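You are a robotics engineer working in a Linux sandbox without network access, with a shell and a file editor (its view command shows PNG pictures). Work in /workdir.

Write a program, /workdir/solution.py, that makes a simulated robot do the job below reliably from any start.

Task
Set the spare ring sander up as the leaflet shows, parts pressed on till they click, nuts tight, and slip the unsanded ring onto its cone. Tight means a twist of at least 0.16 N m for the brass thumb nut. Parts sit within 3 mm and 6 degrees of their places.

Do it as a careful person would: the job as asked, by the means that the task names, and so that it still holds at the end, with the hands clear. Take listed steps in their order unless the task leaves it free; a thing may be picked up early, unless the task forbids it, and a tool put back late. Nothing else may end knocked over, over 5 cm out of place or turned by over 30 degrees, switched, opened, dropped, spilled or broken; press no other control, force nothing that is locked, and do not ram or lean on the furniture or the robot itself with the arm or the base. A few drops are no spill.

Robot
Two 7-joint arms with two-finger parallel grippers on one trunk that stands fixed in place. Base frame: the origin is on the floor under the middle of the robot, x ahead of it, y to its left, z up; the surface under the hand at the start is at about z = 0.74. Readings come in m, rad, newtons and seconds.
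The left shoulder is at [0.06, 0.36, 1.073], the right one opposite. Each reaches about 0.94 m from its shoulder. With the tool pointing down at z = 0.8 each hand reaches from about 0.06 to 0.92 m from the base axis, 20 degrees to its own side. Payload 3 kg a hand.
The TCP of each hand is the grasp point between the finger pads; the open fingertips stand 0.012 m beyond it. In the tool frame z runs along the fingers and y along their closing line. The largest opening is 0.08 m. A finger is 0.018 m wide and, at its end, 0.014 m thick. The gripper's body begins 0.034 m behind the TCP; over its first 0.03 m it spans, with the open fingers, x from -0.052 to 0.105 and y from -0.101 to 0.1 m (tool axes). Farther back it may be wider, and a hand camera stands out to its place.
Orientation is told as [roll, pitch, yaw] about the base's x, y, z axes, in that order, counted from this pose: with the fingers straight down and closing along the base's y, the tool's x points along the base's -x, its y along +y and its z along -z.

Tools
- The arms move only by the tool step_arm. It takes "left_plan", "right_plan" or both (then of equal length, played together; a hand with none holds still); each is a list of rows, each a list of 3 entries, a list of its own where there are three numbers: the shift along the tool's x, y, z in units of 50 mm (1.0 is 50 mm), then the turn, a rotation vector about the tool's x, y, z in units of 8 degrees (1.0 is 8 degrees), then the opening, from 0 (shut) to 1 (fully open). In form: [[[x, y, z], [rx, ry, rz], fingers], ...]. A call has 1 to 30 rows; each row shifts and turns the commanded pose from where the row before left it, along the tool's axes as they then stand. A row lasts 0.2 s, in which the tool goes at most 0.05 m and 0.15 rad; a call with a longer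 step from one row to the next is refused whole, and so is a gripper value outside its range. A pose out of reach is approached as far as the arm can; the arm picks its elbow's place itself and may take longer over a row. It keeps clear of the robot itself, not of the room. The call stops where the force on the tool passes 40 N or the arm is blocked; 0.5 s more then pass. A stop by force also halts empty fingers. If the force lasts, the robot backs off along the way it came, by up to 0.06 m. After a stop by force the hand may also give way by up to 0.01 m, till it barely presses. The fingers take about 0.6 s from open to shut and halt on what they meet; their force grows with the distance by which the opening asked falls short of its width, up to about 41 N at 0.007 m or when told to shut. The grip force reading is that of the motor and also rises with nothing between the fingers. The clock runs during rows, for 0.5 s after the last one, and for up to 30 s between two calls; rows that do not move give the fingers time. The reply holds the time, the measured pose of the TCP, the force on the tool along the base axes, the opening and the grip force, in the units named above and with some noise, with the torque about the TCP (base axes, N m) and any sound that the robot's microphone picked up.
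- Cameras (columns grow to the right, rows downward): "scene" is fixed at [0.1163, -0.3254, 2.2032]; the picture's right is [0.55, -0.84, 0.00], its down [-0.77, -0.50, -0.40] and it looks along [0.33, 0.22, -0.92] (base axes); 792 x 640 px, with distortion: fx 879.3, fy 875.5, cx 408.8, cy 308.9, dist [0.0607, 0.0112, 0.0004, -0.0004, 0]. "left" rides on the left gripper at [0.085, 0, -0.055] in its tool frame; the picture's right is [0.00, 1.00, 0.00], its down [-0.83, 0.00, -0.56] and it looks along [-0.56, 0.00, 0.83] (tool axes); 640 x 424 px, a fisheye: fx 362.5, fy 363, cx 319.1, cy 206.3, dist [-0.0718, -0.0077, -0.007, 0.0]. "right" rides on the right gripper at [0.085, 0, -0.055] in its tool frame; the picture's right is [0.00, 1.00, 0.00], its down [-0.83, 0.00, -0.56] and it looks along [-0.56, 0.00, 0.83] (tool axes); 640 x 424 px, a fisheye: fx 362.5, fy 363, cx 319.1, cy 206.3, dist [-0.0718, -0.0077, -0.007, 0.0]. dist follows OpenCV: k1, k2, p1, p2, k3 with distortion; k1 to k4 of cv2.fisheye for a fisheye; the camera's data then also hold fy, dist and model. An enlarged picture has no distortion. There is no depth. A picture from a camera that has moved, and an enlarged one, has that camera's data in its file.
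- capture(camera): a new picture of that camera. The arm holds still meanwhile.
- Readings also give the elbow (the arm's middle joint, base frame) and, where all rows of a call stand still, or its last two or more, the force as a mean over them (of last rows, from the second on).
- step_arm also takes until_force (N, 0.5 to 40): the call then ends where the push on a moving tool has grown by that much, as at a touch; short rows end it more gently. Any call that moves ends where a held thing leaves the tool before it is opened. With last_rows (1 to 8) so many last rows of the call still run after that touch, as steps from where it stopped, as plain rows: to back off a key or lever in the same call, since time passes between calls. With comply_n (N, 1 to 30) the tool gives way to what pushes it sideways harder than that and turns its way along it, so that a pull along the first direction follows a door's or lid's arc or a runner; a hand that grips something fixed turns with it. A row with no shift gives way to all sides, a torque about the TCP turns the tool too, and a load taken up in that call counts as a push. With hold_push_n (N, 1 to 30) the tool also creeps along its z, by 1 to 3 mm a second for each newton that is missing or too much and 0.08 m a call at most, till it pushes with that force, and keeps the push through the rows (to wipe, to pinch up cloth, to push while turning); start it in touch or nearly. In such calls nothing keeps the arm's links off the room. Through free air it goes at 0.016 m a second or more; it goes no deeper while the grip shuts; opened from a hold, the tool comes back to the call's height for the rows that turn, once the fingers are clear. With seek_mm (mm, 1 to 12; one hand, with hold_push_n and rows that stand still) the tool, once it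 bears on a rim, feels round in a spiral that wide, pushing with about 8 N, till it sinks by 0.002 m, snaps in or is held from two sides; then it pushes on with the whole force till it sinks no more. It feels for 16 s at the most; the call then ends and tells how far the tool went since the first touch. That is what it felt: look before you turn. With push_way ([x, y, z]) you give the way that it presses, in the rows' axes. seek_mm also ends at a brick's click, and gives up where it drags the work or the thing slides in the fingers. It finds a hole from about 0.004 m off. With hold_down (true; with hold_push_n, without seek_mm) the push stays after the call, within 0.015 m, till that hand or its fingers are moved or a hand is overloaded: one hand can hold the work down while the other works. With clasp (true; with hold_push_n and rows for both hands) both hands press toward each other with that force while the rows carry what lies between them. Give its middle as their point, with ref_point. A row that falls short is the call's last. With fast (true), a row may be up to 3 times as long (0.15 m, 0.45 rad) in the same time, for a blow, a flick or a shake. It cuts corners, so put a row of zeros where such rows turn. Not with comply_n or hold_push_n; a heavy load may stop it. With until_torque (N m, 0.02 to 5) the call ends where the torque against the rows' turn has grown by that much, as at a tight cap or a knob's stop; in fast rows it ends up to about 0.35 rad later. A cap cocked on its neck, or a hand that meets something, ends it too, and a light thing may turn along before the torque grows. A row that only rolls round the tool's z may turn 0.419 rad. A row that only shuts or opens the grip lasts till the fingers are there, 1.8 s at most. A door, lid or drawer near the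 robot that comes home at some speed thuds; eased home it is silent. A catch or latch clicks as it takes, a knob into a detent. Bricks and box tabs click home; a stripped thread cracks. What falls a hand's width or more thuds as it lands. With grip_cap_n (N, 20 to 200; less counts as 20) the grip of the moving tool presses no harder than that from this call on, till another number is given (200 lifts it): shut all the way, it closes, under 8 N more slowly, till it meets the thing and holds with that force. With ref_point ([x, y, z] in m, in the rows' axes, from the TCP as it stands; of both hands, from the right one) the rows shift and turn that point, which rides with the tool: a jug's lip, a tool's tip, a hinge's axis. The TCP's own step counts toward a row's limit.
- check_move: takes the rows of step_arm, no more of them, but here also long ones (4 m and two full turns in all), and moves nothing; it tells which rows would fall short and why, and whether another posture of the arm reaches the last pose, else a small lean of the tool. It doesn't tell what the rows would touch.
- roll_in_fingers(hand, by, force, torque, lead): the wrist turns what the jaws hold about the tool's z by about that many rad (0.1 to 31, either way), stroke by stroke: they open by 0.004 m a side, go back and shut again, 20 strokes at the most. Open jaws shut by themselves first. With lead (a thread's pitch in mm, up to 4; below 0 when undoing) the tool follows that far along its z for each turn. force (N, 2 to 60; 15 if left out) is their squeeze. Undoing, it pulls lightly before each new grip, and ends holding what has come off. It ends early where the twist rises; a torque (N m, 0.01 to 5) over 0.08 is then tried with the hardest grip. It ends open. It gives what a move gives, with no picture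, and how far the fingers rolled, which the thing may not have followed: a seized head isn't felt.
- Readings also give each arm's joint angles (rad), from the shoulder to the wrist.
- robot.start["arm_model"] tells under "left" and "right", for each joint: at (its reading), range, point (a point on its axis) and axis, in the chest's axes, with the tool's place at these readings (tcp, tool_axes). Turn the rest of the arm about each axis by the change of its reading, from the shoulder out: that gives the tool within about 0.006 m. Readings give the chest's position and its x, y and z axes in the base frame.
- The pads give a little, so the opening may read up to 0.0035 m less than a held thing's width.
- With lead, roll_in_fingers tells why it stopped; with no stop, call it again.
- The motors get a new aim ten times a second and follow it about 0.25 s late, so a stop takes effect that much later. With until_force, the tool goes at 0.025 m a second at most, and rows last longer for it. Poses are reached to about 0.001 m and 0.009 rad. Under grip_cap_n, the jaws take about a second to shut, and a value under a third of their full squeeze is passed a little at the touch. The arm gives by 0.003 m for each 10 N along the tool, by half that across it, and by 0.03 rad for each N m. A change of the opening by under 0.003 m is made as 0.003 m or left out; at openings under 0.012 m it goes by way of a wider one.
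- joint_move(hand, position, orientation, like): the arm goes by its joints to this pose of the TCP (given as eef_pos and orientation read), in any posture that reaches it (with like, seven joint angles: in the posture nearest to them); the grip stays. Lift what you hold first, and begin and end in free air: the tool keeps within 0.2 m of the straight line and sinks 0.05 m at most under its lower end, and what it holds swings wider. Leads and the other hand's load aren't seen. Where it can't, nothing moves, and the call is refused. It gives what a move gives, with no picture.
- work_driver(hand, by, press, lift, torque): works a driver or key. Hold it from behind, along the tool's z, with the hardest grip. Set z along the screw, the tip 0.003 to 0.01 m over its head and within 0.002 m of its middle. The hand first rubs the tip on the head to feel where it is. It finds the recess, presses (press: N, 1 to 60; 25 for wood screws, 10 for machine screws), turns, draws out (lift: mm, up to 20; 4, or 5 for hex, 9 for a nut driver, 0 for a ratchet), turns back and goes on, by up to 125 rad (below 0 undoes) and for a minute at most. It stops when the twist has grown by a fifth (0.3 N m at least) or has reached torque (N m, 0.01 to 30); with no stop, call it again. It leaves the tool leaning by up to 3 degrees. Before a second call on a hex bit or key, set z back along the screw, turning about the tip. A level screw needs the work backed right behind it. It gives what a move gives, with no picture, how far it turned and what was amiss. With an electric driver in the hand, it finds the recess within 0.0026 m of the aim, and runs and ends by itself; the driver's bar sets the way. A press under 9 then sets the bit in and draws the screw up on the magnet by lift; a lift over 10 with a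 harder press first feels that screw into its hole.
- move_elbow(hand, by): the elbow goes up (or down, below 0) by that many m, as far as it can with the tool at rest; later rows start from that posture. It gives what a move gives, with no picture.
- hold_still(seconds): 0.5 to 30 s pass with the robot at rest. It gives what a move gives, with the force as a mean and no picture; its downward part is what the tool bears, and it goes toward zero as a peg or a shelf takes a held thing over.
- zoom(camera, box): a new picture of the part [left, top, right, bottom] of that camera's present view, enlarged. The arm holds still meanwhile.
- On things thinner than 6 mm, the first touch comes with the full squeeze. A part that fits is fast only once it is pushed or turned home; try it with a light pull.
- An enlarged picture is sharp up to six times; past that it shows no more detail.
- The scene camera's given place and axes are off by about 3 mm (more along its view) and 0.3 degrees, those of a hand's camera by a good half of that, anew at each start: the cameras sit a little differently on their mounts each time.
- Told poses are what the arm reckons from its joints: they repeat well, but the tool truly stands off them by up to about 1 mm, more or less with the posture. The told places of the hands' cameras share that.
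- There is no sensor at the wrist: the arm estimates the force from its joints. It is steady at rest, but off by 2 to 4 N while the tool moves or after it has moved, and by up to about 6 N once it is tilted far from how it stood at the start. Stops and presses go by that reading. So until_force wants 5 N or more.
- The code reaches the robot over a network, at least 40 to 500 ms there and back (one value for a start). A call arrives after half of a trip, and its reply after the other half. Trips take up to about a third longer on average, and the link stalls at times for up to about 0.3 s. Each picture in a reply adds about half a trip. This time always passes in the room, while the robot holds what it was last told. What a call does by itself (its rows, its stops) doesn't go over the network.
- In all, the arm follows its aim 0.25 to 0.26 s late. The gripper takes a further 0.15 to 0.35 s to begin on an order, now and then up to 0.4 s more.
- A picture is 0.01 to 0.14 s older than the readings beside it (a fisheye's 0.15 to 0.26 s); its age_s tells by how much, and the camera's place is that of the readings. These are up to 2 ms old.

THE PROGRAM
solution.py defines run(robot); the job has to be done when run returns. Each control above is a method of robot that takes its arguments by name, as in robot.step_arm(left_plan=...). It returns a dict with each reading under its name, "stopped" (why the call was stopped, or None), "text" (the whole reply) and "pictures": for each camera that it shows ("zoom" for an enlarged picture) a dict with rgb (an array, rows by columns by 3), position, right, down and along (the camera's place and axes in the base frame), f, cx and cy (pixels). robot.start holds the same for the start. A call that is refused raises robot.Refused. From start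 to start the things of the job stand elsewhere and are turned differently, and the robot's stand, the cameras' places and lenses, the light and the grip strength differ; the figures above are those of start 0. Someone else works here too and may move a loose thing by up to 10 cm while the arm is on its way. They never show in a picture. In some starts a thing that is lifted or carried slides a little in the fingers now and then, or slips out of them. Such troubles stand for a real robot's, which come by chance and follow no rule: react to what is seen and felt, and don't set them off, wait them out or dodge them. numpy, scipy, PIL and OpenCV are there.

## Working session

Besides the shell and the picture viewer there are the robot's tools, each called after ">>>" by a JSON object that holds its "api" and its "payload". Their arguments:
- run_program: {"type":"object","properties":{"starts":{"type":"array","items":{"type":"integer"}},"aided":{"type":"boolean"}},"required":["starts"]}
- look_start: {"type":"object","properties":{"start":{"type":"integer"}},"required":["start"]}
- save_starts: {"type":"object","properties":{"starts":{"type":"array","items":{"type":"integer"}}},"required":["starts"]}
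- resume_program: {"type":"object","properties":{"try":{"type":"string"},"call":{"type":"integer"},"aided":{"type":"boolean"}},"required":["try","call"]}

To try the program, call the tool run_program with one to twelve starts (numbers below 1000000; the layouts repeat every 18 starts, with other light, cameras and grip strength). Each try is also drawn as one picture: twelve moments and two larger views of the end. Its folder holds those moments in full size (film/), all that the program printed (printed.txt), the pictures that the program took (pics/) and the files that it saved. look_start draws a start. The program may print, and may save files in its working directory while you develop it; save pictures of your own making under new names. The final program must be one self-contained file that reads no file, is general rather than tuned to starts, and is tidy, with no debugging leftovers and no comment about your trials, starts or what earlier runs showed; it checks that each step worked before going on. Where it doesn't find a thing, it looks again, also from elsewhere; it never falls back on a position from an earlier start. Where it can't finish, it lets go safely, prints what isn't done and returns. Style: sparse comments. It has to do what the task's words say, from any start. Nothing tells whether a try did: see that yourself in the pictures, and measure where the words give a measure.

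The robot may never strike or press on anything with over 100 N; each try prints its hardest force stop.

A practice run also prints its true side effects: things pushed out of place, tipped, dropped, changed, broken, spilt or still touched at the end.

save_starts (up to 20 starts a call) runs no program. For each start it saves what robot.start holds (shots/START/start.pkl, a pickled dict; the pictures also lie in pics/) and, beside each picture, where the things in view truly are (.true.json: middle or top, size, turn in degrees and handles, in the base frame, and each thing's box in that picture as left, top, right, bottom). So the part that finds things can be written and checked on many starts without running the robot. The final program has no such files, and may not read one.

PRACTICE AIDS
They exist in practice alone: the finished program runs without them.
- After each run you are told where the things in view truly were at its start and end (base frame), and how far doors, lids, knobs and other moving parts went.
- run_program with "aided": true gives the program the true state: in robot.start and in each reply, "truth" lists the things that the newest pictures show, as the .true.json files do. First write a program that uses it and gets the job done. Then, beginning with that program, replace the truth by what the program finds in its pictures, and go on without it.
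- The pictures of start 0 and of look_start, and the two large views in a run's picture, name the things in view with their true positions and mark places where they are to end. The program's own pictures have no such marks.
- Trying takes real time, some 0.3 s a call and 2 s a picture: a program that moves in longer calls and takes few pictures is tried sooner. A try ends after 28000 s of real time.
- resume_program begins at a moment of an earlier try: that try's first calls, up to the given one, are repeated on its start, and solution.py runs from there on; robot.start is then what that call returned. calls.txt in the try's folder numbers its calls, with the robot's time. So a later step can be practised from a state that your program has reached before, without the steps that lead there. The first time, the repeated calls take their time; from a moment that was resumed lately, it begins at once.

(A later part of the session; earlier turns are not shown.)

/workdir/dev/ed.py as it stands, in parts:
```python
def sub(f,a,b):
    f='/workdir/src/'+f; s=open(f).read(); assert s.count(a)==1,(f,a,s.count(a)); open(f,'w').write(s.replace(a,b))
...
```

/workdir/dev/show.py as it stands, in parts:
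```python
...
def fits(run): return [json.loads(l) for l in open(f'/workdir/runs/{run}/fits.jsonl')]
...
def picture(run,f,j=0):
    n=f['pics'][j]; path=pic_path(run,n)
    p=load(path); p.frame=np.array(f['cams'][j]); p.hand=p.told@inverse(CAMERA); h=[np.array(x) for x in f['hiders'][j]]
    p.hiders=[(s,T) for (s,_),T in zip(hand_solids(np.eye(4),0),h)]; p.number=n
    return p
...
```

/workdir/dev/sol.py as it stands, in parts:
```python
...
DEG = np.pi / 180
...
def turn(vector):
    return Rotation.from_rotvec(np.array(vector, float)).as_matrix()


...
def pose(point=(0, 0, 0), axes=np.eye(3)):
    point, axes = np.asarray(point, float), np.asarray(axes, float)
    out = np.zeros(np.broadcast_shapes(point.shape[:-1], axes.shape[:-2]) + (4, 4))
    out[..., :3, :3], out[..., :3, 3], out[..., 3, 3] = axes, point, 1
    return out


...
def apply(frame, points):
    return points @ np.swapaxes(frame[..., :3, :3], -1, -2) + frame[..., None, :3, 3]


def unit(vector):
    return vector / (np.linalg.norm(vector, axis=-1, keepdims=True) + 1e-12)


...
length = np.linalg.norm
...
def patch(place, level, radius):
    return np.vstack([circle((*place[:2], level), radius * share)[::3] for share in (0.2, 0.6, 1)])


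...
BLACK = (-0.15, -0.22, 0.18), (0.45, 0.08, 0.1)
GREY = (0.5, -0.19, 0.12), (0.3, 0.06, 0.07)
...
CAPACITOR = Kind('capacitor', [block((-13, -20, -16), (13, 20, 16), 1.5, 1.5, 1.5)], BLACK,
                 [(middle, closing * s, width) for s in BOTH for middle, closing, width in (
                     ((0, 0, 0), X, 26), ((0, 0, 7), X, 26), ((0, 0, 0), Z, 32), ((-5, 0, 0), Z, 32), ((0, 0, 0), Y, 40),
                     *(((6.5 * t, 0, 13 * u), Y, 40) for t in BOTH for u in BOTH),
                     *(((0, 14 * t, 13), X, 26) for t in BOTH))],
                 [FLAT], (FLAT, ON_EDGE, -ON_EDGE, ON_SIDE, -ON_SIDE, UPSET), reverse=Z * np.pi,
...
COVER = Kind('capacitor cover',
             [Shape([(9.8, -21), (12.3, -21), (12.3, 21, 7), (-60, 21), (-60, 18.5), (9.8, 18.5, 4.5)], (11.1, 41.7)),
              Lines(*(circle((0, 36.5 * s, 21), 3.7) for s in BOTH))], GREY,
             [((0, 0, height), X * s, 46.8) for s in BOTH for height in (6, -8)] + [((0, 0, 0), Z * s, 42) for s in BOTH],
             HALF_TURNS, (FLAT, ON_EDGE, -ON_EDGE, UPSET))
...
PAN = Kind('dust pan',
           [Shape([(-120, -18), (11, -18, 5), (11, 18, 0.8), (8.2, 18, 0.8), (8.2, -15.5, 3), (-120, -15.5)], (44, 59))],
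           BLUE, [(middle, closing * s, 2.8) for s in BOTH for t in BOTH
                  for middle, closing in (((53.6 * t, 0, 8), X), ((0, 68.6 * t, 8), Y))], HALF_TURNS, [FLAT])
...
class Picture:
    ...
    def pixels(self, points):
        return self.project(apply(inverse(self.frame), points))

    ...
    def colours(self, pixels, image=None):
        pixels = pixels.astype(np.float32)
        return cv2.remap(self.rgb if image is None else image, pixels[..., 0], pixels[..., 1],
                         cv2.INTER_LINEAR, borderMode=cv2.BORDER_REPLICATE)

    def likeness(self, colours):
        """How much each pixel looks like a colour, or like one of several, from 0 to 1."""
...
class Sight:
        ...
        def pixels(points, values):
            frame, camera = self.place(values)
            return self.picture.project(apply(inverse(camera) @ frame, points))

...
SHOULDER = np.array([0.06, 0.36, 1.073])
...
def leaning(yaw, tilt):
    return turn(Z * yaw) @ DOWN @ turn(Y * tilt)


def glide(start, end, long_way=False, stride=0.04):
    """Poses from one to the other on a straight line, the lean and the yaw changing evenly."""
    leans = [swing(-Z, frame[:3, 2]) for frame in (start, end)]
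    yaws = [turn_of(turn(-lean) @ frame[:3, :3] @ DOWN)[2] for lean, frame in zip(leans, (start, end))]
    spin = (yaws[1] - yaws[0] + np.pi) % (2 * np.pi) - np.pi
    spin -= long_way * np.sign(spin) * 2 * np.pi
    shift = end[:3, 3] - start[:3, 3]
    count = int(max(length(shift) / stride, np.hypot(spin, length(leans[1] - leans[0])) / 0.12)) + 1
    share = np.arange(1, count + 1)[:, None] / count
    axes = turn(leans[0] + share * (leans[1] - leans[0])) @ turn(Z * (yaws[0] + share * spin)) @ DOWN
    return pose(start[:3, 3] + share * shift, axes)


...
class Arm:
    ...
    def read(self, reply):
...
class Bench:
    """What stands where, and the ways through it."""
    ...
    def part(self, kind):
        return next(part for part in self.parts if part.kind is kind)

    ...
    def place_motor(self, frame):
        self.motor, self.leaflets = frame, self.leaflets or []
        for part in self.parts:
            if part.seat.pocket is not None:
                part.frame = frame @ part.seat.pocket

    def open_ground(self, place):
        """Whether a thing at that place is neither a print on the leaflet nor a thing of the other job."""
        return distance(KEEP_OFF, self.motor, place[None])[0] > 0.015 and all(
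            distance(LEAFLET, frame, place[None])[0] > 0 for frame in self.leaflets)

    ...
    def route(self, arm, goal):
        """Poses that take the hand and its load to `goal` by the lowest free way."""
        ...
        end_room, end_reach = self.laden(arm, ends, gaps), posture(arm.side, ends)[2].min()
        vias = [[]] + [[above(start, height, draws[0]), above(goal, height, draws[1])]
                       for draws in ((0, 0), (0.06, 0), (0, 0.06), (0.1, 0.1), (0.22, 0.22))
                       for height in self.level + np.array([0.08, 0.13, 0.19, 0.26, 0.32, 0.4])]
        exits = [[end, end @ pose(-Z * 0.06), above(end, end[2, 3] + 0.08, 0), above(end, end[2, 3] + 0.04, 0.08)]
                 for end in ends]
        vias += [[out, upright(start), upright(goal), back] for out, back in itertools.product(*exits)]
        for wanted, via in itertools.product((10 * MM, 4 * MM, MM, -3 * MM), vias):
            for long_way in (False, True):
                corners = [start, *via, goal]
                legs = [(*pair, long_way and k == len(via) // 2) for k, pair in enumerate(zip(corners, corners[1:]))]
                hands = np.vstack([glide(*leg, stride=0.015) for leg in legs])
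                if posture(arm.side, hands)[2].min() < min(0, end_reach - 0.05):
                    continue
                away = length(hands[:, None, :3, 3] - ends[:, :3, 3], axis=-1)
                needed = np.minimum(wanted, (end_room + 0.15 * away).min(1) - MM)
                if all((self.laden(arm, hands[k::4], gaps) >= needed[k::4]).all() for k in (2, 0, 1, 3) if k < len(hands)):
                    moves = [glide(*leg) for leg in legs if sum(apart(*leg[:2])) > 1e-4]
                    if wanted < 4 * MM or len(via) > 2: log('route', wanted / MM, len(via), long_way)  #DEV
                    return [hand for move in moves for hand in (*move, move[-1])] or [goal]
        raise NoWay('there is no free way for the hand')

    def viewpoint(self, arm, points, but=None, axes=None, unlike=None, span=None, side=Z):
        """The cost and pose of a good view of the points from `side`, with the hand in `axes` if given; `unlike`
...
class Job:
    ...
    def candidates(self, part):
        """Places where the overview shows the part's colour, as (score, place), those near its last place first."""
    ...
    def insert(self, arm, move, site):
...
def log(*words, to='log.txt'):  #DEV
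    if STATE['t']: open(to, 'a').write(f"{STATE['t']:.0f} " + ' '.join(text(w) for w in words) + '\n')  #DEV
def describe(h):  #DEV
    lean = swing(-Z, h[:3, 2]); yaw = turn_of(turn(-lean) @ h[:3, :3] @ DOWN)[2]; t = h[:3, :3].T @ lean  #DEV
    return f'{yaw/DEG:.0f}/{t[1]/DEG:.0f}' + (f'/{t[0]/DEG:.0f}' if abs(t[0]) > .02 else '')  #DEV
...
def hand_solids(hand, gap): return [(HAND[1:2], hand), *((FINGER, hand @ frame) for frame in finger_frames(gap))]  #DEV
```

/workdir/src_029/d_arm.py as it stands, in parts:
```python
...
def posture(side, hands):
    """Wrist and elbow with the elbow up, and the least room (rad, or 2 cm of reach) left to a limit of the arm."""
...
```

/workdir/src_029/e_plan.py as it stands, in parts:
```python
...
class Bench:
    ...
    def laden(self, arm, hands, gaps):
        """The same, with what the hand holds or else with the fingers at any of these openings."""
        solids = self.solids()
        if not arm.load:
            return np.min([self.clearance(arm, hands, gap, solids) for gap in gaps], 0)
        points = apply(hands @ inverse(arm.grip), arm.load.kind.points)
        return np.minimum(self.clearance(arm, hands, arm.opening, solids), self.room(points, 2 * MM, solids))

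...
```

```bash
cd /workdir; cut -c1-200 runs/029_start70/log.txt | head -60; cat dev/tool.py; sed -n 1,45p runs/029_start70/calls.log | cut -c1-120
```

```text
11 eye left [-0.10 0.20 1.40 1.60 -2.50 0.90] 0.98
28 eye right [-0.80 -0.50 -1.30 2.90 -2.70 2.40] 0.98
28 fit MOTOR [11 13 24] share 0.63 moved [25.8 -5.01 0.16] [0.00 0.00 -0.15 -0.00 -0.00 -0.00] at [735.8 -50.0 740.2] -0.15
28 fit MOTOR [11 13 24] share 0.62 moved [0.04 0.02 0.14] [0.00 0.00 0.00 -0.00 0.00 -0.00] at [735.9 -50.0 740.3] -0.14
28 fit LEAFLET_RIM [11 13 24] share 0.59 moved [4.33 -0.08 0.00] [0.00 0.00 1.04 0.00 -0.00 -0.00] at [848.2 -492.1 740.3] 1.04
28 fit LEAFLET_RIM [11 13 24] share 0.54 moved [3.89 -9.67 0.00] [0.00 0.00 1.12 0.00 -0.00 -0.00] at [847.8 -466.7 740.3] 1.12
28 fit LEAFLET_RIM [11 13 24] share 0.55 moved [3.08 -4.52 0.00] [0.00 0.00 1.05 0.00 -0.00 -0.00] at [847.0 -426.5 740.3] 1.05
28 fit LEAFLET_RIM [11 13 24] share 0.56 moved [2.21 6.80 0.00] [0.00 0.00 1.04 0.00 -0.00 -0.00] at [846.1 -380.2 740.3] 1.04
28 fit LEAFLET_RIM [11 13 24] share 0.69 moved [1.78 0.20 0.00] [0.00 0.00 1.00 0.00 -0.00 -0.00] at [845.7 -351.8 740.3] 1.00
28 fit LEAFLET_RIM [11 13 24] share 0.68 moved [1.77 -34.7 0.00] [0.00 0.00 0.99 0.00 -0.00 -0.00] at [845.7 -351.7 740.3] 0.99
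28 fit LEAFLET_RIM [11 13 24] share 0.54 moved [0.21 -4.63 0.00] [0.00 0.00 1.19 -0.00 0.00 0.00] at [844.1 -286.6 740.3] 1.19
28 fit LEAFLET_RIM [11 13 24] share 0.68 moved [0.00 -0.00 0.00] [0.00 0.00 0.01 0.00 -0.00 -0.00] at [845.7 -351.8 740.3] 1.01
28 fit LEAFLET_RIM [11 13 24] share 0.68 moved [0.00 -0.05 0.00] [0.00 0.00 0.01 0.00 -0.00 -0.00] at [845.7 -351.8 740.3] 1.01
28 fit LEAFLET_RIM [11 13 24] share 0.59 moved [0.05 -0.04 0.00] [0.00 0.00 0.03 0.00 -0.00 -0.00] at [848.3 -492.1 740.3] 1.07
51 fit TOP [26 29] share 0.61 moved [1.88 1.36 1.42] [0.00 0.00 0.17 -0.00 -0.00 0.00] at [737.8 -48.6 741.7] 0.02
51 == find dust pan
114 TROUBLE capacitor the dust pan was not found
114 == find capacitor
153 fit capacitor [58 61] share 0.44 moved [-1.61 1.02 -4.55] [4.17 -1.44 9.36 0.00 0.00 -0.00] at [862.9 497.2 751.6] -66.9
153 fit capacitor [58 61] share 0.41 moved [0.37 0.62 -3.06] [-0.85 0.27 10.2 0.00 0.00 -0.00] at [863.5 495.4 753.2] -1.19
153 fit capacitor [58 61] share 0.44 moved [-1.61 -0.37 -1.77] [4.20 -1.09 -0.57 0.00 0.00 -0.00] at [862.9 497.2 751.5] -66.9
153 fit capacitor [58 61] share 0.36 moved [-3.84 0.30 2.22] [-4.77 -1.28 9.91 0.00 -0.00 0.00] at [852.2 497.9 762.5] -1.40
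153 fit capacitor [58 61] share 0.41 moved [-0.99 1.87 -2.87] [-0.24 0.27 0.26 0.00 0.00 0.00] at [863.5 495.2 753.4] -89.7
153 fit capacitor [58 61] share 0.33 moved [2.49 -2.93 -3.17] [-1.73 -2.74 -7.90 -0.00 -0.00 -0.00] at [855.7 497.4 762.7] 3.65
153 fit capacitor [58 61] share 0.33 moved [1.70 1.02 -1.96] [0.14 5.63 -0.01 0.00 0.00 0.00] at [864.8 443.8 751.3] -0.12
153 fit capacitor [58 61] share 0.41 moved [3.20 -3.52 -3.12] [-1.19 0.10 -9.70 0.00 0.00 0.00] at [863.5 495.4 753.2] -1.52
153 fit capacitor [58 61] share 0.38 moved [0.29 -0.03 0.81] [0.00 0.00 0.71 -0.00 0.00 0.00] at [863.2 497.2 754.1] -69.2
153 fit capacitor [58] share 0.44 moved [-0.05 -0.01 0.04] [-0.06 -0.34 -0.03 0.00 0.00 0.00] at [863.1 497.1 754.1] -69.0
153 fit capacitor [61] share 0.35 moved [0.03 0.00 -0.01] [-0.01 -0.35 -0.00 0.00 -0.00 0.00] at [863.2 497.2 754.1] -68.9
153 identify [860.8 471.4 762.7] share 0.39 [863.2 497.2 754.1] up [-1.00 0.00 -0.00]
175 fit capacitor [65 68] share 0.46 moved [1.46 4.08 1.27] [0.32 2.20 0.02 -0.00 -0.00 -0.00] at [584.3 223.3 754.6] -124.6
175 fit capacitor [65 68] share 0.51 moved [2.35 -1.89 -1.13] [3.70 -4.52 -0.12 -0.00 -0.00 0.00] at [585.2 252.5 759.2] 74.0
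175 fit capacitor [65 68] share 0.63 moved [-2.58 2.47 -0.70] [5.21 -2.40 0.29 -0.00 0.00 0.00] at [566.2 256.8 764.0] -8.36
175 fit capacitor [65 68] share 0.41 moved [2.21 3.00 -2.97] [4.19 -1.01 -9.91 0.00 0.00 0.00] at [580.9 257.4 753.3] -5.99
175 fit capacitor [65 68] share 0.53 moved [2.94 6.41 -0.71] [5.01 -3.92 -4.30 -0.00 0.00 0.00] at [581.6 258.0 759.6] -49.9
175 fit capacitor [65 68] share 0.49 moved [2.14 -1.83 2.47] [0.48 -1.01 0.04 0.00 0.00 0.01] at [580.8 223.0 755.8] 69.8
175 fit capacitor [65 68] share 0.44 moved [-0.58 2.93 -3.54] [4.92 -2.76 -0.25 -0.00 -0.00 -0.00] at [578.1 257.3 756.8] -55.7
175 fit capacitor [65 68] share 0.44 moved [1.80 3.84 2.07] [0.49 -1.14 -0.16 -0.00 0.00 0.00] at [587.5 223.1 758.4] -0.16
175 fit capacitor [65 68] share 0.35 moved [-1.55 -0.43 0.44] [0.00 0.00 0.04 -0.00 -0.00 -0.00] at [583.7 252.1 760.7] 69.2
175 fit capacitor [65] share 0.69 moved [-0.05 0.34 0.04] [0.83 0.07 0.10 -0.00 0.00 0.00] at [585.2 252.8 759.2] 74.6
175 fit capacitor [68] share 0.49 moved [0.07 0.31 -0.06] [0.19 0.03 -0.94 -0.00 -0.00 -0.00] at [585.3 252.8 759.1] 73.4
175 identify [584.8 225.4 768.3] share 0.59 [585.2 252.5 760.9] up [0.06 0.99 0.08]
186 fit capacitor [70 72] share 0.76 moved [0.01 -0.14 0.10] [-0.07 0.42 -0.59 -0.00 -0.01 -0.01] at [499.9 364.1 753.4] -110.3
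186 fit capacitor [70 72] share 0.56 moved [-1.23 0.57 -5.02] [4.22 -7.54 -0.56 0.00 -0.00 0.00] at [498.7 364.8 751.3] 29.4
186 fit capacitor [70 72] share 0.81 moved [-1.09 -1.04 -2.05] [-3.83 2.47 -10.2 0.00 0.00 0.00] at [498.8 364.6 751.2] 21.3
186 fit capacitor [70 72] share 0.82 moved [-2.39 1.78 -1.86] [-3.23 2.59 9.64 0.00 0.00 0.00] at [498.9 364.6 751.4] -112.6
186 fit capacitor [70 72] share 0.56 moved [-2.64 0.56 -5.04] [4.75 -7.04 -10.5 0.01 -0.00 0.00] at [498.6 364.8 751.3] -150.1
186 fit capacitor [70 72] share 0.51 moved [0.47 0.14 -1.27] [-4.05 1.16 -0.44 -0.00 -0.00 -0.01] at [504.6 363.0 752.0] -43.8
186 fit capacitor [70 72] share 0.40 moved [-1.91 -1.58 2.39] [0.25 -1.21 -0.49 0.00 -0.00 0.00] at [500.8 359.9 762.7] -111.1
186 fit capacitor [70 72] share 0.49 moved [-1.32 0.17 -2.26] [-2.74 -2.48 -0.71 0.00 0.00 0.00] at [501.4 358.8 758.0] -50.3
186 fit capacitor [70 72] share 0.76 moved [1.07 -0.51 0.22] [0.00 0.00 -0.22 -0.00 -0.01 -0.01] at [500.0 364.1 753.5] -110.8
186 fit capacitor [70] share 0.93 moved [-0.28 -0.01 -0.42] [0.05 0.10 -0.06 -0.00 -0.01 -0.01] at [499.7 364.1 753.1] -110.9
186 fit capacitor [72] share 0.96 moved [-0.75 1.07 -0.64] [-0.23 -0.06 -0.05 -0.00 -0.01 -0.01] at [499.2 365.2 752.9] -110.7
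186 identify [494.8 363.4 758.5] share 0.94 [500.0 364.1 753.5] up [-1.00 0.00 0.00]
186 == find capacitor cover
199 fit capacitor cover [74 76] share 0.46 moved [0.82 -0.84 -6.03] [-0.28 -0.23 4.91 0.00 0.00 -0.00] at [867.3 352.9 755.3] 0.51
199 fit capacitor cover [74 76] share 0.45 moved [3.50 -0.84 -6.02] [-0.23 -0.31 -5.07 0.00 0.00 -0.00] at [867.3 352.9 755.3] 0.59
199 fit capacitor cover [74 76] share 0.39 moved [-0.03 0.91 -0.52] [1.62 1.26 4.96 0.00 0.00 0.00] at [866.4 354.7 763.2] -34.6
199 fit capacitor cover [74 76] share 0.39 moved [-0.03 0.91 -0.53] [1.51 1.38 -5.02 0.00 0.00 0.00] at [866.4 354.7 763.2] 99.4
199 fit capacitor cover [74 76] share 0.54 moved [2.23 -0.37 -3.50] [1.71 1.69 -5.09 0.00 0.00 0.00] at [866.0 356.0 760.2] 102.5
import sys, json, glob, os, time, pickle
import numpy as np, cv2
np.set_printoptions(precision=2, suppress=True, linewidth=170)
def build(parts='abcdefghz'):
    return ''.join(open(f).read() for f in sorted(glob.glob('/workdir/src/?_*.py')) if os.path.basename(f)[0] in parts)
open('/workdir/dev/sol.py','w').write(build())
sys.path.insert(0,'/workdir/dev')
from sol import *
def load(path, eye=None):
    if '*' in path: path=sorted(glob.glob(path))[0][:-4]
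    d=json.load(open(path+'.json')); d['rgb']=cv2.imread(path+'.png')[:,:,::-1].copy()
    p=Picture(d); p.name=path.split('/')[-1]
    if eye is not None: p.frame=p.told@nudge(np.array(eye))
    return p
def draw(p, solids, im=None, col=(0,255,0), step=0.0008, hide=True):
    im=np.clip(p.rgb,0,255).astype(np.uint8).copy() if im is None else im
    for sh,T in solids:
        pts,_=Sight(p,sh,None,[s for s in solids if s[0] is not sh] if hide else [],step).edges(T,p.frame)
        for u in p.pixels(apply(T,pts)): im[int(round(u[1])),int(round(u[0]))]=col
    return im
def sheet(ims, cols, out='/tmp/m.png', scale=1):
    ims=[cv2.resize(i,None,fx=scale,fy=scale,interpolation=cv2.INTER_AREA) if scale!=1 else i for i in ims]
    h=max(i.shape[0] for i in ims)+3; w=max(i.shape[1] for i in ims)+3
    W=np.zeros((h*((len(ims)+cols-1)//cols),w*cols,3),np.uint8)
    for k,i in enumerate(ims): W[k//cols*h:k//cols*h+i.shape[0],k%cols*w:k%cols*w+i.shape[1]]=i
    cv2.imwrite(out,W[:,:,::-1])
def crop(p,im,c,r,size=480):
    u=p.pixels(np.array([c]))[0]; k=r*p.focal[0]/length(c-p.frame[:3,3])
    M=np.array([[size/2/k,0,size/2-u[0]*size/2/k],[0,size/2/k,size/2-u[1]*size/2/k]])
    return cv2.warpAffine(im,M,(size,size),flags=cv2.INTER_LINEAR)
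EYE4=[0.0005,-0.0023,0.0007,0.0047,-0.0014,-0.0005]
def p4(n): return load(f'/workdir/runs/004_start0/pics/{n:03d}_zoom', EYE4 if n<56 else None)
def refine(make, dims, dsig, groups, iters=8, slacks=(0.6,0.4,0.3,0.2,0.15,0.12,0.1,0.1), step=1e-3):
    """groups: list of dict(sigma, sights=lambda dims->[Sight]); shared dims"""
    dims=np.array(dims,float); d0=dims.copy(); dsig=np.array(dsig,float); nd=len(dims)
    for g in groups:
        g['sigma']=np.array(g['sigma'],float)
        if 'x' not in g: g['x'],g['q']=fit(g['sights'](dims),g['sigma'])
    for it in range(iters):
        sl=slacks[min(it,len(slacks)-1)]*MM
        n=nd+sum(len(g['x']) for g in groups); H=np.zeros((n,n)); b=np.zeros(n); o=nd; res=[]
        for g in groups:
            m=len(g['x']); idx=np.r_[np.arange(nd),o+np.arange(m)]
            pert=[g['sights'](dims+1e-4*np.eye(nd)[k]) if dsig[k]>0 else None for k in range(nd)]
            for j,s in enumerate(g['sights'](dims)):
                J,off,st,px=s.measure(g['x'],g['sigma']*0.01)
                if len(J)==0: continue
                fr,cam=s.place(g['x']); eye=(inverse(fr)@cam)[:3,3]
                def E(shapes):
                    f=[sh.edges(eye,s.step) for sh in shapes if sh.seen]
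                    return [np.vstack(e) for e in zip(*f)]
                P,Tn=E(s.shapes); pr=lambda P: s.picture.project(apply(inverse(cam)@fr,P))
                at=pr(P[s.keep]); al=unit(pr((P+1e-4*Tn)[s.keep])-at); ac=al[:,::-1]*(1,-1)
                Jd=np.zeros((len(J),nd))
                for k in range(nd):
                    if pert[k] is None: continue
                    P2=E(pert[k][j].shapes)[0]
                    if len(P2)==len(P): Jd[:,k]=np.clip(((pr(P2[s.keep])-at)*ac).sum(1)*px/1e-4,-0.004,0.004)
                sk=np.maximum(sl,px)[:,None]
                tr=st/(1+(off/sk)**2)**2; pick=tr.argmax(1); r=off[np.arange(len(J)),pick]; w=tr.max(1)/(0.3*MM)**2
                A=np.c_[Jd,J]; H[np.ix_(idx,idx)]+=A.T*w@A; b[idx]+=A.T@(w*r); res.append((st*(np.abs(off)<np.maximum(0.2*MM,1.2*px)[:,None])).max(1))
            o+=m
        sg=np.maximum(np.r_[dsig,np.concatenate([g['sigma'] for g in groups])],1e-9); cur=np.r_[dims-d0,np.concatenate([g['x'] for g in groups])]
        d=np.linalg.solve(H+np.diag(sg**-2.),b-cur/sg**2); dims=dims+d[:nd]; o=nd
        for g in groups: g['x']=g['x']+d[o:o+len(g['x'])]; o+=len(g['x'])
    print('dims',np.round(dims,2).tolist(),'met',np.concatenate(res).mean().round(3))
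    return dims
def solid_groups(make, items, sigma, hiders=()):
    gs=[]
    for ps,T in items:
        def sights(d,ps=ps,T=T):
            ab=pose(T[:3,3]); rest=inverse(ab)@T
            return [Sight(p,make(d),(lambda x,p=p:(ab@nudge(x)@rest,p.frame)),hiders,1e-3) for p in ps]
        gs.append(dict(sigma=np.array(sigma)*np.repeat([MM,DEG],3),sights=sights,ps=ps))
    return gs
def show_groups(gs,dims,size=400,k=1.1,r=None,c=None):
    ims=[]
    for g in gs:
        for s in g['sights'](dims):
            T,cam=s.place(g['x']); p=s.picture; old=p.frame; p.frame=cam
            im=np.clip(p.rgb,0,255).astype(np.uint8).copy(); s.step=0.0006
            for u in p.pixels(apply(T,s.edges(T,cam)[0])): im[int(round(u[1])),int(round(u[0]))]=(0,255,0)
            ims.append(im if size is None else crop(p,im,T[:3,3] if c is None else apply(T,np.array([c]))[0],r or s.shapes[0].size*k,size)); p.frame=old
    return ims
def survey(n):
    d=f'/workdir/runs/010_start{n}/pics/'
    return [load(f[:-4]) for s in ('left','right') for f in sorted(glob.glob(d+f'*_{s}.png'))[1:3]]
def truths(n):
    return json.load(open(f'/workdir/shots/{n%18}/pics/000_scene.true.json'))['things']
FS=[(.737,.05),(.737,-.25),(.787,.1),(.787,-.05),(.787,-.05),(.737,0),(.787,.05),(.737,.05),(.787,.05),(.737,.05),(.787,0),(.787,.1),(.787,0),(.737,-.05),(.737,0),(.737,0),(.737,-.05),(.737,-.05)]
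def Fof(n): return pose((*FS[n%18],.74))
def rectify(p,F,z,xr=(-.45,.35),yr=(-.7,.9),res=.002):
    xs=np.arange(xr[1],xr[0],-res); ys=np.arange(yr[1],yr[0],-res)
    G=np.stack(np.broadcast_arrays(xs[:,None]+F[0,3],ys[None]+F[1,3],z),-1)
    u=p.pixels(G.reshape(-1,3)).reshape(*G.shape[:2],2); im=p.colours(u); im[~p.holds(u)]=0
    im=im.clip(0,255).astype(np.uint8)
    for k,x in enumerate(xs):
        if abs(x/.1-round(x/.1))<res/.21: im[k,::6]=(255,255,0) if abs(x)<.01 else (0,255,255)
    for k,y in enumerate(ys):
        if abs(y/.1-round(y/.1))<res/.21: im[::6,k]=(255,255,0) if abs(y)<.01 else (0,255,255)
    return im
2 1 r [328.9 -559.9 1119.9] 0/0 F [-0.20 1.20 -0.90] op 80.1 q [-0.23 -0.76 -0.33 2.59 -0.24 1.29 -0.42] room 1.74 elbow
2 off [-1.12 0.13 -0.10] 0.16
5 2 l [680.3 418.8 1140.2] 0/0 F [0.40 -0.50 1.00] op 80.1 q [0.08 0.20 -0.19 1.64 0.04 1.31 -0.12] room 1.69 elbow [-0.
7 3 l [633.7 360.9 1133.9] 0/25 F [3.20 -0.80 -0.30] op 80.1 q [0.12 0.36 -0.15 1.38 0.04 1.84 -0.03] room 1.16 elbow [-
7 off [-0.06 0.92 -0.35] 0.34
8 4 l [633.8 360.9 1133.9] 0/25 F [3.30 -0.90 -0.40] op 23.8 q [0.12 0.36 -0.15 1.38 0.04 1.84 -0.03] room 1.16 elbow [-
9 5 l [633.8 360.9 1133.9] 0/25 F [3.30 -0.90 -0.30] op 23.8 q [0.12 0.36 -0.15 1.38 0.04 1.84 -0.03] room 1.16 elbow [-
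9 6 picture
11 7 l [633.8 360.9 1133.9] 0/25 F [3.30 -0.90 -0.40] op 80.1 q [0.12 0.36 -0.15 1.38 0.04 1.84 -0.03] room 1.16 elbow [
11 8 l [633.8 360.9 1133.9] 0/25 F [3.20 -0.90 -0.40] op 80.1 q [0.12 0.36 -0.15 1.38 0.04 1.84 -0.03] room 1.16 elbow [
11 9 picture
11 10 picture
11 11 picture
15 12 l [633.8 30.6 1133.2] 0/25 F [1.50 -0.30 -1.00] op 80.1 q [0.43 0.79 0.04 0.69 0.18 2.05 0.53] room 0.22 elbow [-0
15 off [-0.01 0.64 -1.07] 0.32
15 13 picture
19 14 l [329.9 561.2 1119.8] -0/-0 F [1.40 -0.30 0.10] op 80.1 q [-0.02 -0.82 -0.50 2.58 -0.37 1.33 -0.29] room 1.75 elb
19 off [-0.11 1.21 -0.16] 0.49
21 15 r [680.2 -419.9 1139.9] 0/0 F [-2.10 -0.40 -0.60] op 80.1 q [0.02 0.20 -0.13 1.64 0.03 1.31 -0.11] room 1.69 elbow
23 16 r [633.5 -360.3 1134.2] -0/25 F [-1.30 1.60 -3.10] op 80.1 q [0.12 0.36 -0.15 1.38 0.04 1.84 -0.03] room 1.16 elbo
23 off [-0.30 -0.30 -0.04] 0.21
25 17 r [633.5 -360.4 1134.2] -0/25 F [-1.40 1.60 -3.00] op 23.8 q [0.12 0.36 -0.15 1.38 0.04 1.84 -0.03] room 1.16 elbo
25 18 r [633.5 -360.4 1134.2] -0/25 F [-1.30 1.60 -3.00] op 23.8 q [0.12 0.36 -0.15 1.38 0.04 1.84 -0.03] room 1.16 elbo
25 19 picture
27 20 r [633.5 -360.4 1134.2] -0/25 F [-1.30 1.70 -3.00] op 80.1 q [0.12 0.36 -0.15 1.38 0.04 1.84 -0.03] room 1.16 elbo
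28 21 r [633.5 -360.4 1134.2] -0/25 F [-1.40 1.60 -3.00] op 80.1 q [0.12 0.36 -0.15 1.38 0.04 1.84 -0.03] room 1.16 elbo
28 22 picture
28 23 picture
28 24 picture
40 25 r [749.7 -57.5 983.5] -30/17 F [-2.10 0.30 -1.20] op 80.1 q [0.37 1.02 -0.04 0.68 0.26 1.64 0.85] room 0.21 elbow 
40 off [-0.29 0.68 -0.17] 0.07
40 26 picture
49 27 r [726.4 -58.4 984.0] 170/8/10 F [-0.60 -2.60 -3.70] op 80.1 q [0.04 0.58 0.44 1.60 -0.23 0.80 -2.43] room 0.97 el
51 28 r [721.6 -58.4 984.0] -150/17 F [-0.40 -0.10 -0.60] op 80.1 q [-0.05 0.56 0.55 1.69 -0.38 0.69 -3.02] room 0.31 el
51 off [-0.18 -0.27 0.30] 0.17
51 29 picture
55 30 r [805.8 81.4 957.4] -150/34 F [1.30 -0.40 -0.70] op 80.1 q [0.27 0.98 0.41 1.12 -0.56 0.53 -2.85] room 0.47 elbow
55 off [-0.30 -0.26 0.17] 0.27
55 31 picture
58 32 r [707.9 275.1 1141.3] -150/50 F [2.90 0.10 0.10] op 80.1 q [0.66 0.96 0.30 0.77 -0.69 0.65 -2.55] room 0.48 elbow
58 off [-0.59 -0.22 0.61] 0.14
58 33 picture
62 34 r [606.1 331.9 956.8] -150/34 F [-0.20 0.50 -0.50] op 80.1 q [0.78 1.06 0.28 0.91 -0.69 0.71 -2.39] room 0.97 elbo
62 off [0.13 0.32 -0.32] 0.38
62 35 picture
```

```bash
cd /workdir/dev; export OMP_NUM_THREADS=1 OPENBLAS_NUM_THREADS=1; cat > t61.py <<'E'
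from show import *
run='029_start70'
F=fits(run); f=[f for f in F if f['name']=='MOTOR'][-1]
ov=[picture(run,f,j) for j in range(3)]
job=Job.__new__(Job); job.bench=b=Bench(); job.overview=ov
b.place_motor(pose((.7378,-.0486,.74))); b.leaflets=[pose((.8457,-.3518,.7403),turn(Z*DEG))]
pan=b.part(PAN)
for s,p in job.candidates(pan)[:5]: print(round(s,2),p, b.open_ground(p))
place=np.array([.711,-.455,.765])
class A: pass
for side,name in ((-1,'right'),(1,'left')):
    a=A(); a.side=side; a.load=None; a.shoulder=SHOULDER*(1,side,1); a.pose=a.aim=pose((.7216,-.0584,.984),leaning(-150*DEG,17*DEG)); a.gap=a.opening=.08
    a.solids=lambda hand,gap: hand_solids(hand,gap)
    c,h=b.viewpoint(a,patch(place,.755,PAN.size),but=pan,span=max(.2,.08+PAN.size))
    print(name,c,h is not None and (h[:3,3],describe(h)))
    if h is not None:
        try: print(len(b.route(a,h)))
        except Exception as e: print(repr(e))
E
python t61.py; sed -n 45,90p ../runs/029_start70/calls.log | cut -c1-70 | grep -v off
```

```text
0.64 [ 0.71 -0.46  0.77] True
right 0.961738620706638 (array([ 0.68, -0.48,  0.86]), '-150/34')
NoWay('there is no free way for the hand')
left inf False
62 35 picture
66 36 r [406.0 181.5 957.4] -150/34 F [-0.10 -1.60 0.60] op 80.1 q [0.
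66 37 picture
70 38 r [400.8 -99.1 957.2] -180/34 F [-1.30 0.30 1.20] op 80.1 q [0.6
70 39 picture
76 40 r [463.1 -398.9 959.4] 180/17 F [-0.10 1.60 -0.40] op 80.1 q [0.
76 41 picture
85 42 r [581.7 -503.0 957.7] -22/-19/-19 F [-0.10 1.10 0.40] op 80.1 q
90 43 r [656.5 -568.9 956.7] -150/34 F [1.70 1.80 0.10] op 80.1 q [0.5
90 44 picture
94 45 r [670.9 -302.8 956.8] -120/34 F [1.40 -1.50 -1.80] op 80.1 q [0
94 46 picture
104 47 r [800.2 -163.4 957.4] 85/-12/28 F [-1.80 0.20 -1.20] op 80.1 q
107 48 r [861.2 -99.2 956.9] 180/34 F [-0.60 0.10 1.60] op 80.1 q [0.7
107 49 picture
114 50 r [620.6 100.3 957.4] 180/34 F [0.50 1.10 2.30] op 80.1 q [1.49
114 51 picture
127 52 r [800.8 100.9 957.2] -180/34 F [1.00 1.60 -0.60] op 80.1 q [0.
127 53 picture
135 54 r [329.4 -560.2 1120.4] -0/-0 F [-0.40 1.20 -0.60] op 80.1 q [1
135 55 r [329.9 -559.9 1120.2] 0/-0 F [0.00 -0.30 0.10] op 80.1 q [1.8
138 56 l [680.5 419.7 1139.4] -0/-0 F [0.10 -0.10 1.00] op 80.1 q [0.1
143 57 l [827.3 414.1 846.9] -120/50 F [-0.20 -0.30 0.70] op 80.1 q [0
143 58 picture
150 59 l [806.9 405.9 1000.8] 49/-22/-12 F [0.60 0.20 0.00] op 80.1 q 
153 60 l [861.0 408.2 849.1] 90/-20 F [-0.40 -1.50 -0.60] op 80.1 q [0
153 61 picture
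161 62 l [839.3 327.6 959.8] 90/17 F [1.00 -0.70 0.50] op 80.1 q [0.05
161 63 picture
165 64 l [585.8 263.3 862.0] 90/34 F [2.40 -0.70 0.70] op 80.1 q [0.03
165 65 picture
172 66 l [606.8 234.2 865.6] -112/-8/-3 F [1.00 -1.60 0.40] op 80.1 q 
175 67 l [613.3 224.8 866.1] -180/-0 F [1.60 0.70 -0.20] op 80.1 q [-0
```

```bash
cd /workdir/dev; export OMP_NUM_THREADS=1 OPENBLAS_NUM_THREADS=1; cat ed.py; grep -n "glide(" ../src/*.py *.py | grep -v "^sol.py" | cut -c1-140
python - <<'E'
import sys; sys.path.insert(0,'/workdir/dev')
from ed import *
sub('d_arm', "def glide(start, end, long_way=False, stride=0.04):", "def glide(start, end, full_turns=0, stride=0.04):")
sub('d_arm', """    spin = (yaws[1] - yaws[0] + np.pi) % (2 * np.pi) - np.pi
    spin -= long_way * np.sign(spin) * 2 * np.pi
""", """    spin = (yaws[1] - yaws[0] + np.pi) % (2 * np.pi) - np.pi + full_turns * 2 * np.pi
""")
sub('e_plan', "for long_way in (False, True):", "for full_turns in (0, 1, -1):")
sub('e_plan', "(*pair, long_way and k == len(via) // 2)", "(*pair, full_turns * (k == len(via) // 2))")
sub('e_plan', "len(via), long_way)", "len(via), full_turns)")
E
python t61.py
```

```text
def sub(f,a,b):
    f='/workdir/src/'+f; s=open(f).read(); assert s.count(a)==1,(f,a,s.count(a)); open(f,'w').write(s.replace(a,b))
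def between(f,a,b,new):
    f='/workdir/src/'+f; s=open(f).read(); assert s.count(a)==1,(a,s.count(a)); i=s.index(a); j=s.index(b,i+len(a)) if b else len(s); open(f,'w').write(s[:i]+new+s[j:])
../src/d_arm.py:49:def glide(start, end, long_way=False, stride=0.04):
../src/e_plan.py:101:                hands = np.vstack([glide(*leg, stride=0.015) for leg in legs])
../src/e_plan.py:107:                    moves = [glide(*leg) for leg in legs if sum(apart(*leg[:2])) > 1e-4]
x1.py:7:        arm.move(glide(arm.pose, goal), rest=1)
x1.py:37:        arm.move(glide(arm.pose, pose((0.4, 0.5 * arm.side, 1.12), DOWN)))
0.64 [ 0.71 -0.46  0.77] True
right 0.961738620706638 (array([ 0.68, -0.48,  0.86]), '-150/34')
NoWay('there is no free way for the hand')
left inf FalseTraceback (most recent call last):
  File "<stdin>", line 3, in <module>
  File "/workdir/dev/ed.py", line 2, in sub
    f='/workdir/src/'+f; s=open(f).read(); assert s.count(a)==1,(f,a,s.count(a)); open(f,'w').write(s.replace(a,b))
                           ~~~~^^^
FileNotFoundError: [Errno 2] No such file or directory: '/workdir/src/d_arm'
```

```bash
cd /workdir/dev; export OMP_NUM_THREADS=1 OPENBLAS_NUM_THREADS=1
python - <<'E'
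import sys; sys.path.insert(0,'/workdir/dev')
from ed import *
sub('d_arm.py', "def glide(start, end, long_way=False, stride=0.04):", "def glide(start, end, full_turns=0, stride=0.04):")
sub('d_arm.py', """    spin = (yaws[1] - yaws[0] + np.pi) % (2 * np.pi) - np.pi
    spin -= long_way * np.sign(spin) * 2 * np.pi
""", """    spin = (yaws[1] - yaws[0] + np.pi) % (2 * np.pi) - np.pi + full_turns * 2 * np.pi
""")
sub('e_plan.py', "for long_way in (False, True):", "for full_turns in (0, 1, -1):")
sub('e_plan.py', "(*pair, long_way and k == len(via) // 2)", "(*pair, full_turns * (k == len(via) // 2))")
sub('e_plan.py', "len(via), long_way)", "len(via), full_turns)")
E
python t61.py
cat > t62.py <<'E'
from show import *
# how often is there no route between two random free, reachable poses? (old rule vs new rule)
b=Bench(); b.place_motor(pose((.7378,-.0486,.74))); b.leaflets=[pose((.8457,-.3518,.7403),turn(Z*DEG))]
class A: pass
rng=np.random.default_rng(1)
a=A(); a.side=-1; a.load=None; a.shoulder=SHOULDER*(1,-1,1); a.gap=a.opening=.08
def rnd():
    while True:
        h=pose((rng.uniform(.35,.88),rng.uniform(-.6,.3),rng.uniform(.82,1.0)),leaning(rng.integers(12)*30*DEG,rng.choice([-20,0,17,34,50])*DEG))
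        if posture(-1,h[None])[2][0]>.2 and b.laden(a,h[None],(.08,0))[0]>.01: return h
bad=0; t=time.time()
for k in range(150):
    a.aim=rnd(); g=rnd()
    try: b.route(a,g)
    except NoWay: bad+=1; print(a.aim[:3,3],describe(a.aim),g[:3,3],describe(g),posture(-1,np.array([a.aim,g]))[2])
print(bad,time.time()-t)
E
python t62.py
```

```text
0.64 [ 0.71 -0.46  0.77] True
right 0.961738620706638 (array([ 0.68, -0.48,  0.86]), '-150/34')
57
left inf False
0 8.24949598312378
```

```bash
cd /workdir/dev; export OMP_NUM_THREADS=1 OPENBLAS_NUM_THREADS=1
cat > t63.py <<'E'
from show import *
import re
def tints(p):
    light=np.log(cv2.GaussianBlur(p.rgb,(0,0),.8)+6)
    t=np.dstack([light.mean(2),light[...,0]-light[...,1],light[...,2]-light[...,1]])
    w=t[...,1]-t[...,2]; lo,hi=np.percentile(w,(65,95)); wood=np.median(t[(w>=lo)&(w<=hi)],axis=0)
    return (t-wood).astype(np.float32)
runs=sorted(r.split('/')[-1] for b in ('016','019','026','029') for r in glob.glob(f'/workdir/runs/{b}_*'))
for run in runs:
    F=fits(run); f=[f for f in F if f['name']=='MOTOR'][-1]
    ov=[picture(run,f,j) for j in range(len(f['pics']))]
    out=run[4:]
    L=open(f'/workdir/runs/{run}/log.txt').read().split('\n')
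    for name,kind in (('capacitor cover',COVER),('capacitor',CAPACITOR)):
        c=[g for g in F if g['name']==name and len(g['pics'])==1 and g['share']>.72 and g['frame'][2][3]<.78]
        if not c: continue
        T=np.array(c[0]['frame']); pts=apply(T,kind.points); top=pts[pts[:,2]>pts[:,2].max()-.001]
        top=T[:3,3]*(1,1,0)+(top-T[:3,3]*(1,1,0))*(.6,.6,1)
        p=max(ov,key=lambda p:unit(p.frame[:3,3]-T[:3,3])[2])
        px=p.pixels(top); t=np.median(p.colours(px[None],tints(p))[0],axis=0); lk=np.median(p.colours(px[None],p.likeness(kind.colour)))
        i=next(k for k,l in enumerate(L) if l.endswith('== find '+name)); j=next(k for k in range(i+1,len(L)) if '==' in L[k])
        out+=f' | {T[:2,3]} {t} lk {lk:.2f} n{sum("identify" in l for l in L[i:j])}'
    print(out)
E
python t63.py
```

```text
Traceback (most recent call last):
  File "/workdir/dev/t63.py", line 11, in <module>
    ov=[picture(run,f,j) for j in range(len(f['pics']))]
        ~~~~~~~^^^^^^^^^
  File "/workdir/dev/show.py", line 7, in picture
    n=f['pics'][j]; path=pic_path(run,n)
                         ~~~~~~~~^^^^^^^
  File "/workdir/dev/show.py", line 14, in pic_path
    return files[nums.index(n)][:-4]
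           ~~~~~^^^^^^^^^^^^^^^
IndexError: list index out of range
```

```bash
cd /workdir/dev; export OMP_NUM_THREADS=1 OPENBLAS_NUM_THREADS=1
sed -i 's/^runs=sorted(\(.*\))$/runs=[r for r in sorted(\1) if len(glob.glob(f"\/workdir\/runs\/{r}\/pics\/*.png"))>20]/' t63.py; python t63.py; df -h /workdir | tail -1
```

```text
start66 | [0.73 0.26] [ 0.76 -0.24  0.18] lk 0.49 n2 | [0.7  0.35] [-0.01 -0.22  0.19] lk 0.98 n1
start67 | [0.85 0.16] [ 0.71 -0.22  0.15] lk 0.79 n1 | [0.82 0.24] [-0.02 -0.22  0.18] lk 0.98 n1
start68 | [0.82 0.13] [-0.04  0.   -0.01] lk 0.01 n2 | [0.75 0.34] [ 0.04 -0.23  0.19] lk 0.98 n1
start69 | [0.75 0.33] [ 0.69 -0.22  0.15] lk 0.83 n1 | [0.51 0.44] [-0.08 -0.26  0.22] lk 0.80 n1
start70 | [0.87 0.35] [ 0.63 -0.23  0.17] lk 0.72 n1 | [0.5  0.36] [ 0.13 -0.27  0.24] lk 0.71 n3
start71 | [0.72 0.29] [ 0.65 -0.23  0.16] lk 0.75 n1 | [0.43 0.17] [-0.12 -0.27  0.24] lk 0.73 n1
start72 | [0.79 0.23] [ 0.71 -0.22  0.16] lk 0.80 n1 | [0.82 0.39] [ 0.03 -0.21  0.17] lk 0.96 n1
start73 | [ 0.83 -0.08] [ 0.73 -0.23  0.16] lk 0.67 n1 | [0.87 0.2 ] [ 0.16 -0.22  0.16] lk 0.89 n1
start74 | [0.46 0.3 ] [ 0.93 -0.26  0.21] lk 0.11 n3 | [0.88 0.14] [ 0.2  -0.26  0.09] lk 0.63 n3
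start75 | [0.64 0.37] [ 0.75 -0.24  0.18] lk 0.51 n1 | [0.69 0.14] [-0.1  -0.23  0.18] lk 0.99 n1
start76 | [0.81 0.31] [ 0.78 -0.24  0.17] lk 0.51 n1 | [0.6  0.39] [-0.03 -0.25  0.23] lk 0.83 n1
start77 | [0.79 0.28] [ 0.7  -0.22  0.15] lk 0.78 n1 | [0.77 0.44] [-0.04 -0.23  0.18] lk 0.99 n1
/dev/vda        252G  2.7G   79G   4% /
```

```bash
cd /workdir/dev; export OMP_NUM_THREADS=1 OPENBLAS_NUM_THREADS=1
ls ../runs | sed 's/_start.*//' | sort -u | while read b; do echo -n "$b:$(ls ../runs/${b}_*/pics/*.png 2>/dev/null | wc -l) "; done; echo
cat > t64.py <<'E'
from show import *
runs=[r for r in sorted(r.split('/')[-1] for b in ('026','027','028','029') for r in glob.glob(f'/workdir/runs/{b}_*')) if len(glob.glob(f"/workdir/runs/{r}/pics/*.png"))>20]
G=[GREY,((0.68,-0.225,0.16),(0.35,0.06,0.07)),((0.72,-0.23,0.17),(0.3,0.06,0.07))]
B=[BLACK,((-0.05,-0.235,0.195),(0.45,0.08,0.1))]
for run in runs:
    try: F=fits(run); f=[f for f in F if f['name']=='MOTOR'][-1]
    except Exception: continue
    job=Job.__new__(Job); job.bench=b=Bench(); job.overview=[picture(run,f,j) for j in range(len(f['pics']))]
    b.place_motor(np.array(f['frame'])); b.leaflets=[np.array(max([g for g in F if g['name']=='LEAFLET_RIM'][-3:],key=lambda g:g['share'])['frame'])]
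    out=run
    for kind,cols in ((COVER,G),(CAPACITOR,B)):
        c=[g for g in F if g['name']==kind.name and len(g['pics'])==1 and g['share']>.72 and g['frame'][2][3]<.78]
        if not c: continue
        T=np.array(c[0]['frame']); out+=' |'
        for col in cols:
            kind.colour=col
            cs=[(s,p) for s,p in job.candidates(b.part(kind)) if b.open_ground(p)]
            hit=[(k,s) for k,(s,p) in enumerate(cs) if length((p-T[:3,3])[:2])<.03]
            false=max([s for s,p in cs if length((p-T[:3,3])[:2])>.05]+[0])
            out+=f'  {hit[0][1] if hit else 0:.2f}/{false:.2f}'
    print(out,flush=True)
E
python t64.py
```

```text
002:0 003:0 004:0 005:0 006:0 007:0 008:0 009:0 010:0 011:0 012:0 013:0 014:0 015:0 016:0 017:0 018:0 019:0 020:0 021:0 022:0 023:0 024:0 025:0 026:0 027:267 028:212 029:1417 030:0 031:1 
027_start0 |  0.47/0.45  0.62/0.39  0.61/0.40 |  0.79/0.29  0.81/0.29
027_start13 |  0.66/0.23  0.81/0.29  0.79/0.31 |  0.81/0.26  0.84/0.33
027_start5 |  0.49/0.14  0.75/0.35  0.77/0.38 |  0.84/0.23  0.86/0.28
027_start6 |  0.44/0.22  0.80/0.38  0.82/0.40 |  0.78/0.21  0.78/0.28
028_start0 |  0.46/0.44  0.61/0.39  0.61/0.40 |  0.79/0.28  0.81/0.27
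028_start5 |  0.48/0.14  0.74/0.34  0.77/0.37 |  0.85/0.25  0.87/0.30
028_start6 |  0.44/0.22  0.80/0.38  0.82/0.40 |  0.78/0.21  0.79/0.28
028_start7 |  0.59/0.43  0.80/0.42  0.79/0.43 |  0.81/0.27  0.84/0.28
029_start66 |  0.33/0.37  0.74/0.36  0.78/0.38 |  0.82/0.21  0.81/0.26
029_start67 |  0.68/0.19  0.83/0.40  0.83/0.39 |  0.83/0.32  0.82/0.41
029_start68 |  0.00/0.65  0.00/0.67  0.00/0.63 |  0.81/0.54  0.82/0.54
029_start69 |  0.49/0.21  0.68/0.39  0.70/0.41 |  0.75/0.24  0.79/0.31
029_start70 |  0.48/0.16  0.73/0.30  0.74/0.33 |  0.67/0.30  0.76/0.31
029_start71 |  0.45/0.26  0.75/0.31  0.75/0.33 |  0.53/0.21  0.65/0.27
029_start72 |  0.50/0.43  0.63/0.37  0.61/0.39 |  0.78/0.24  0.80/0.29
029_start73 |  0.40/0.15  0.70/0.24  0.73/0.25 |  0.72/0.33  0.72/0.34
029_start74 |  0.24/0.45  0.64/0.39  0.67/0.40 |  0.00/0.22  0.00/0.23
029_start75 |  0.44/0.00  0.76/0.36  0.77/0.38 |  0.82/0.17  0.84/0.21
029_start76 |  0.39/0.21  0.71/0.29  0.74/0.32 |  0.73/0.17  0.77/0.22
029_start77 |  0.56/0.27  0.73/0.38  0.74/0.38 |  0.81/0.19  0.83/0.27
```

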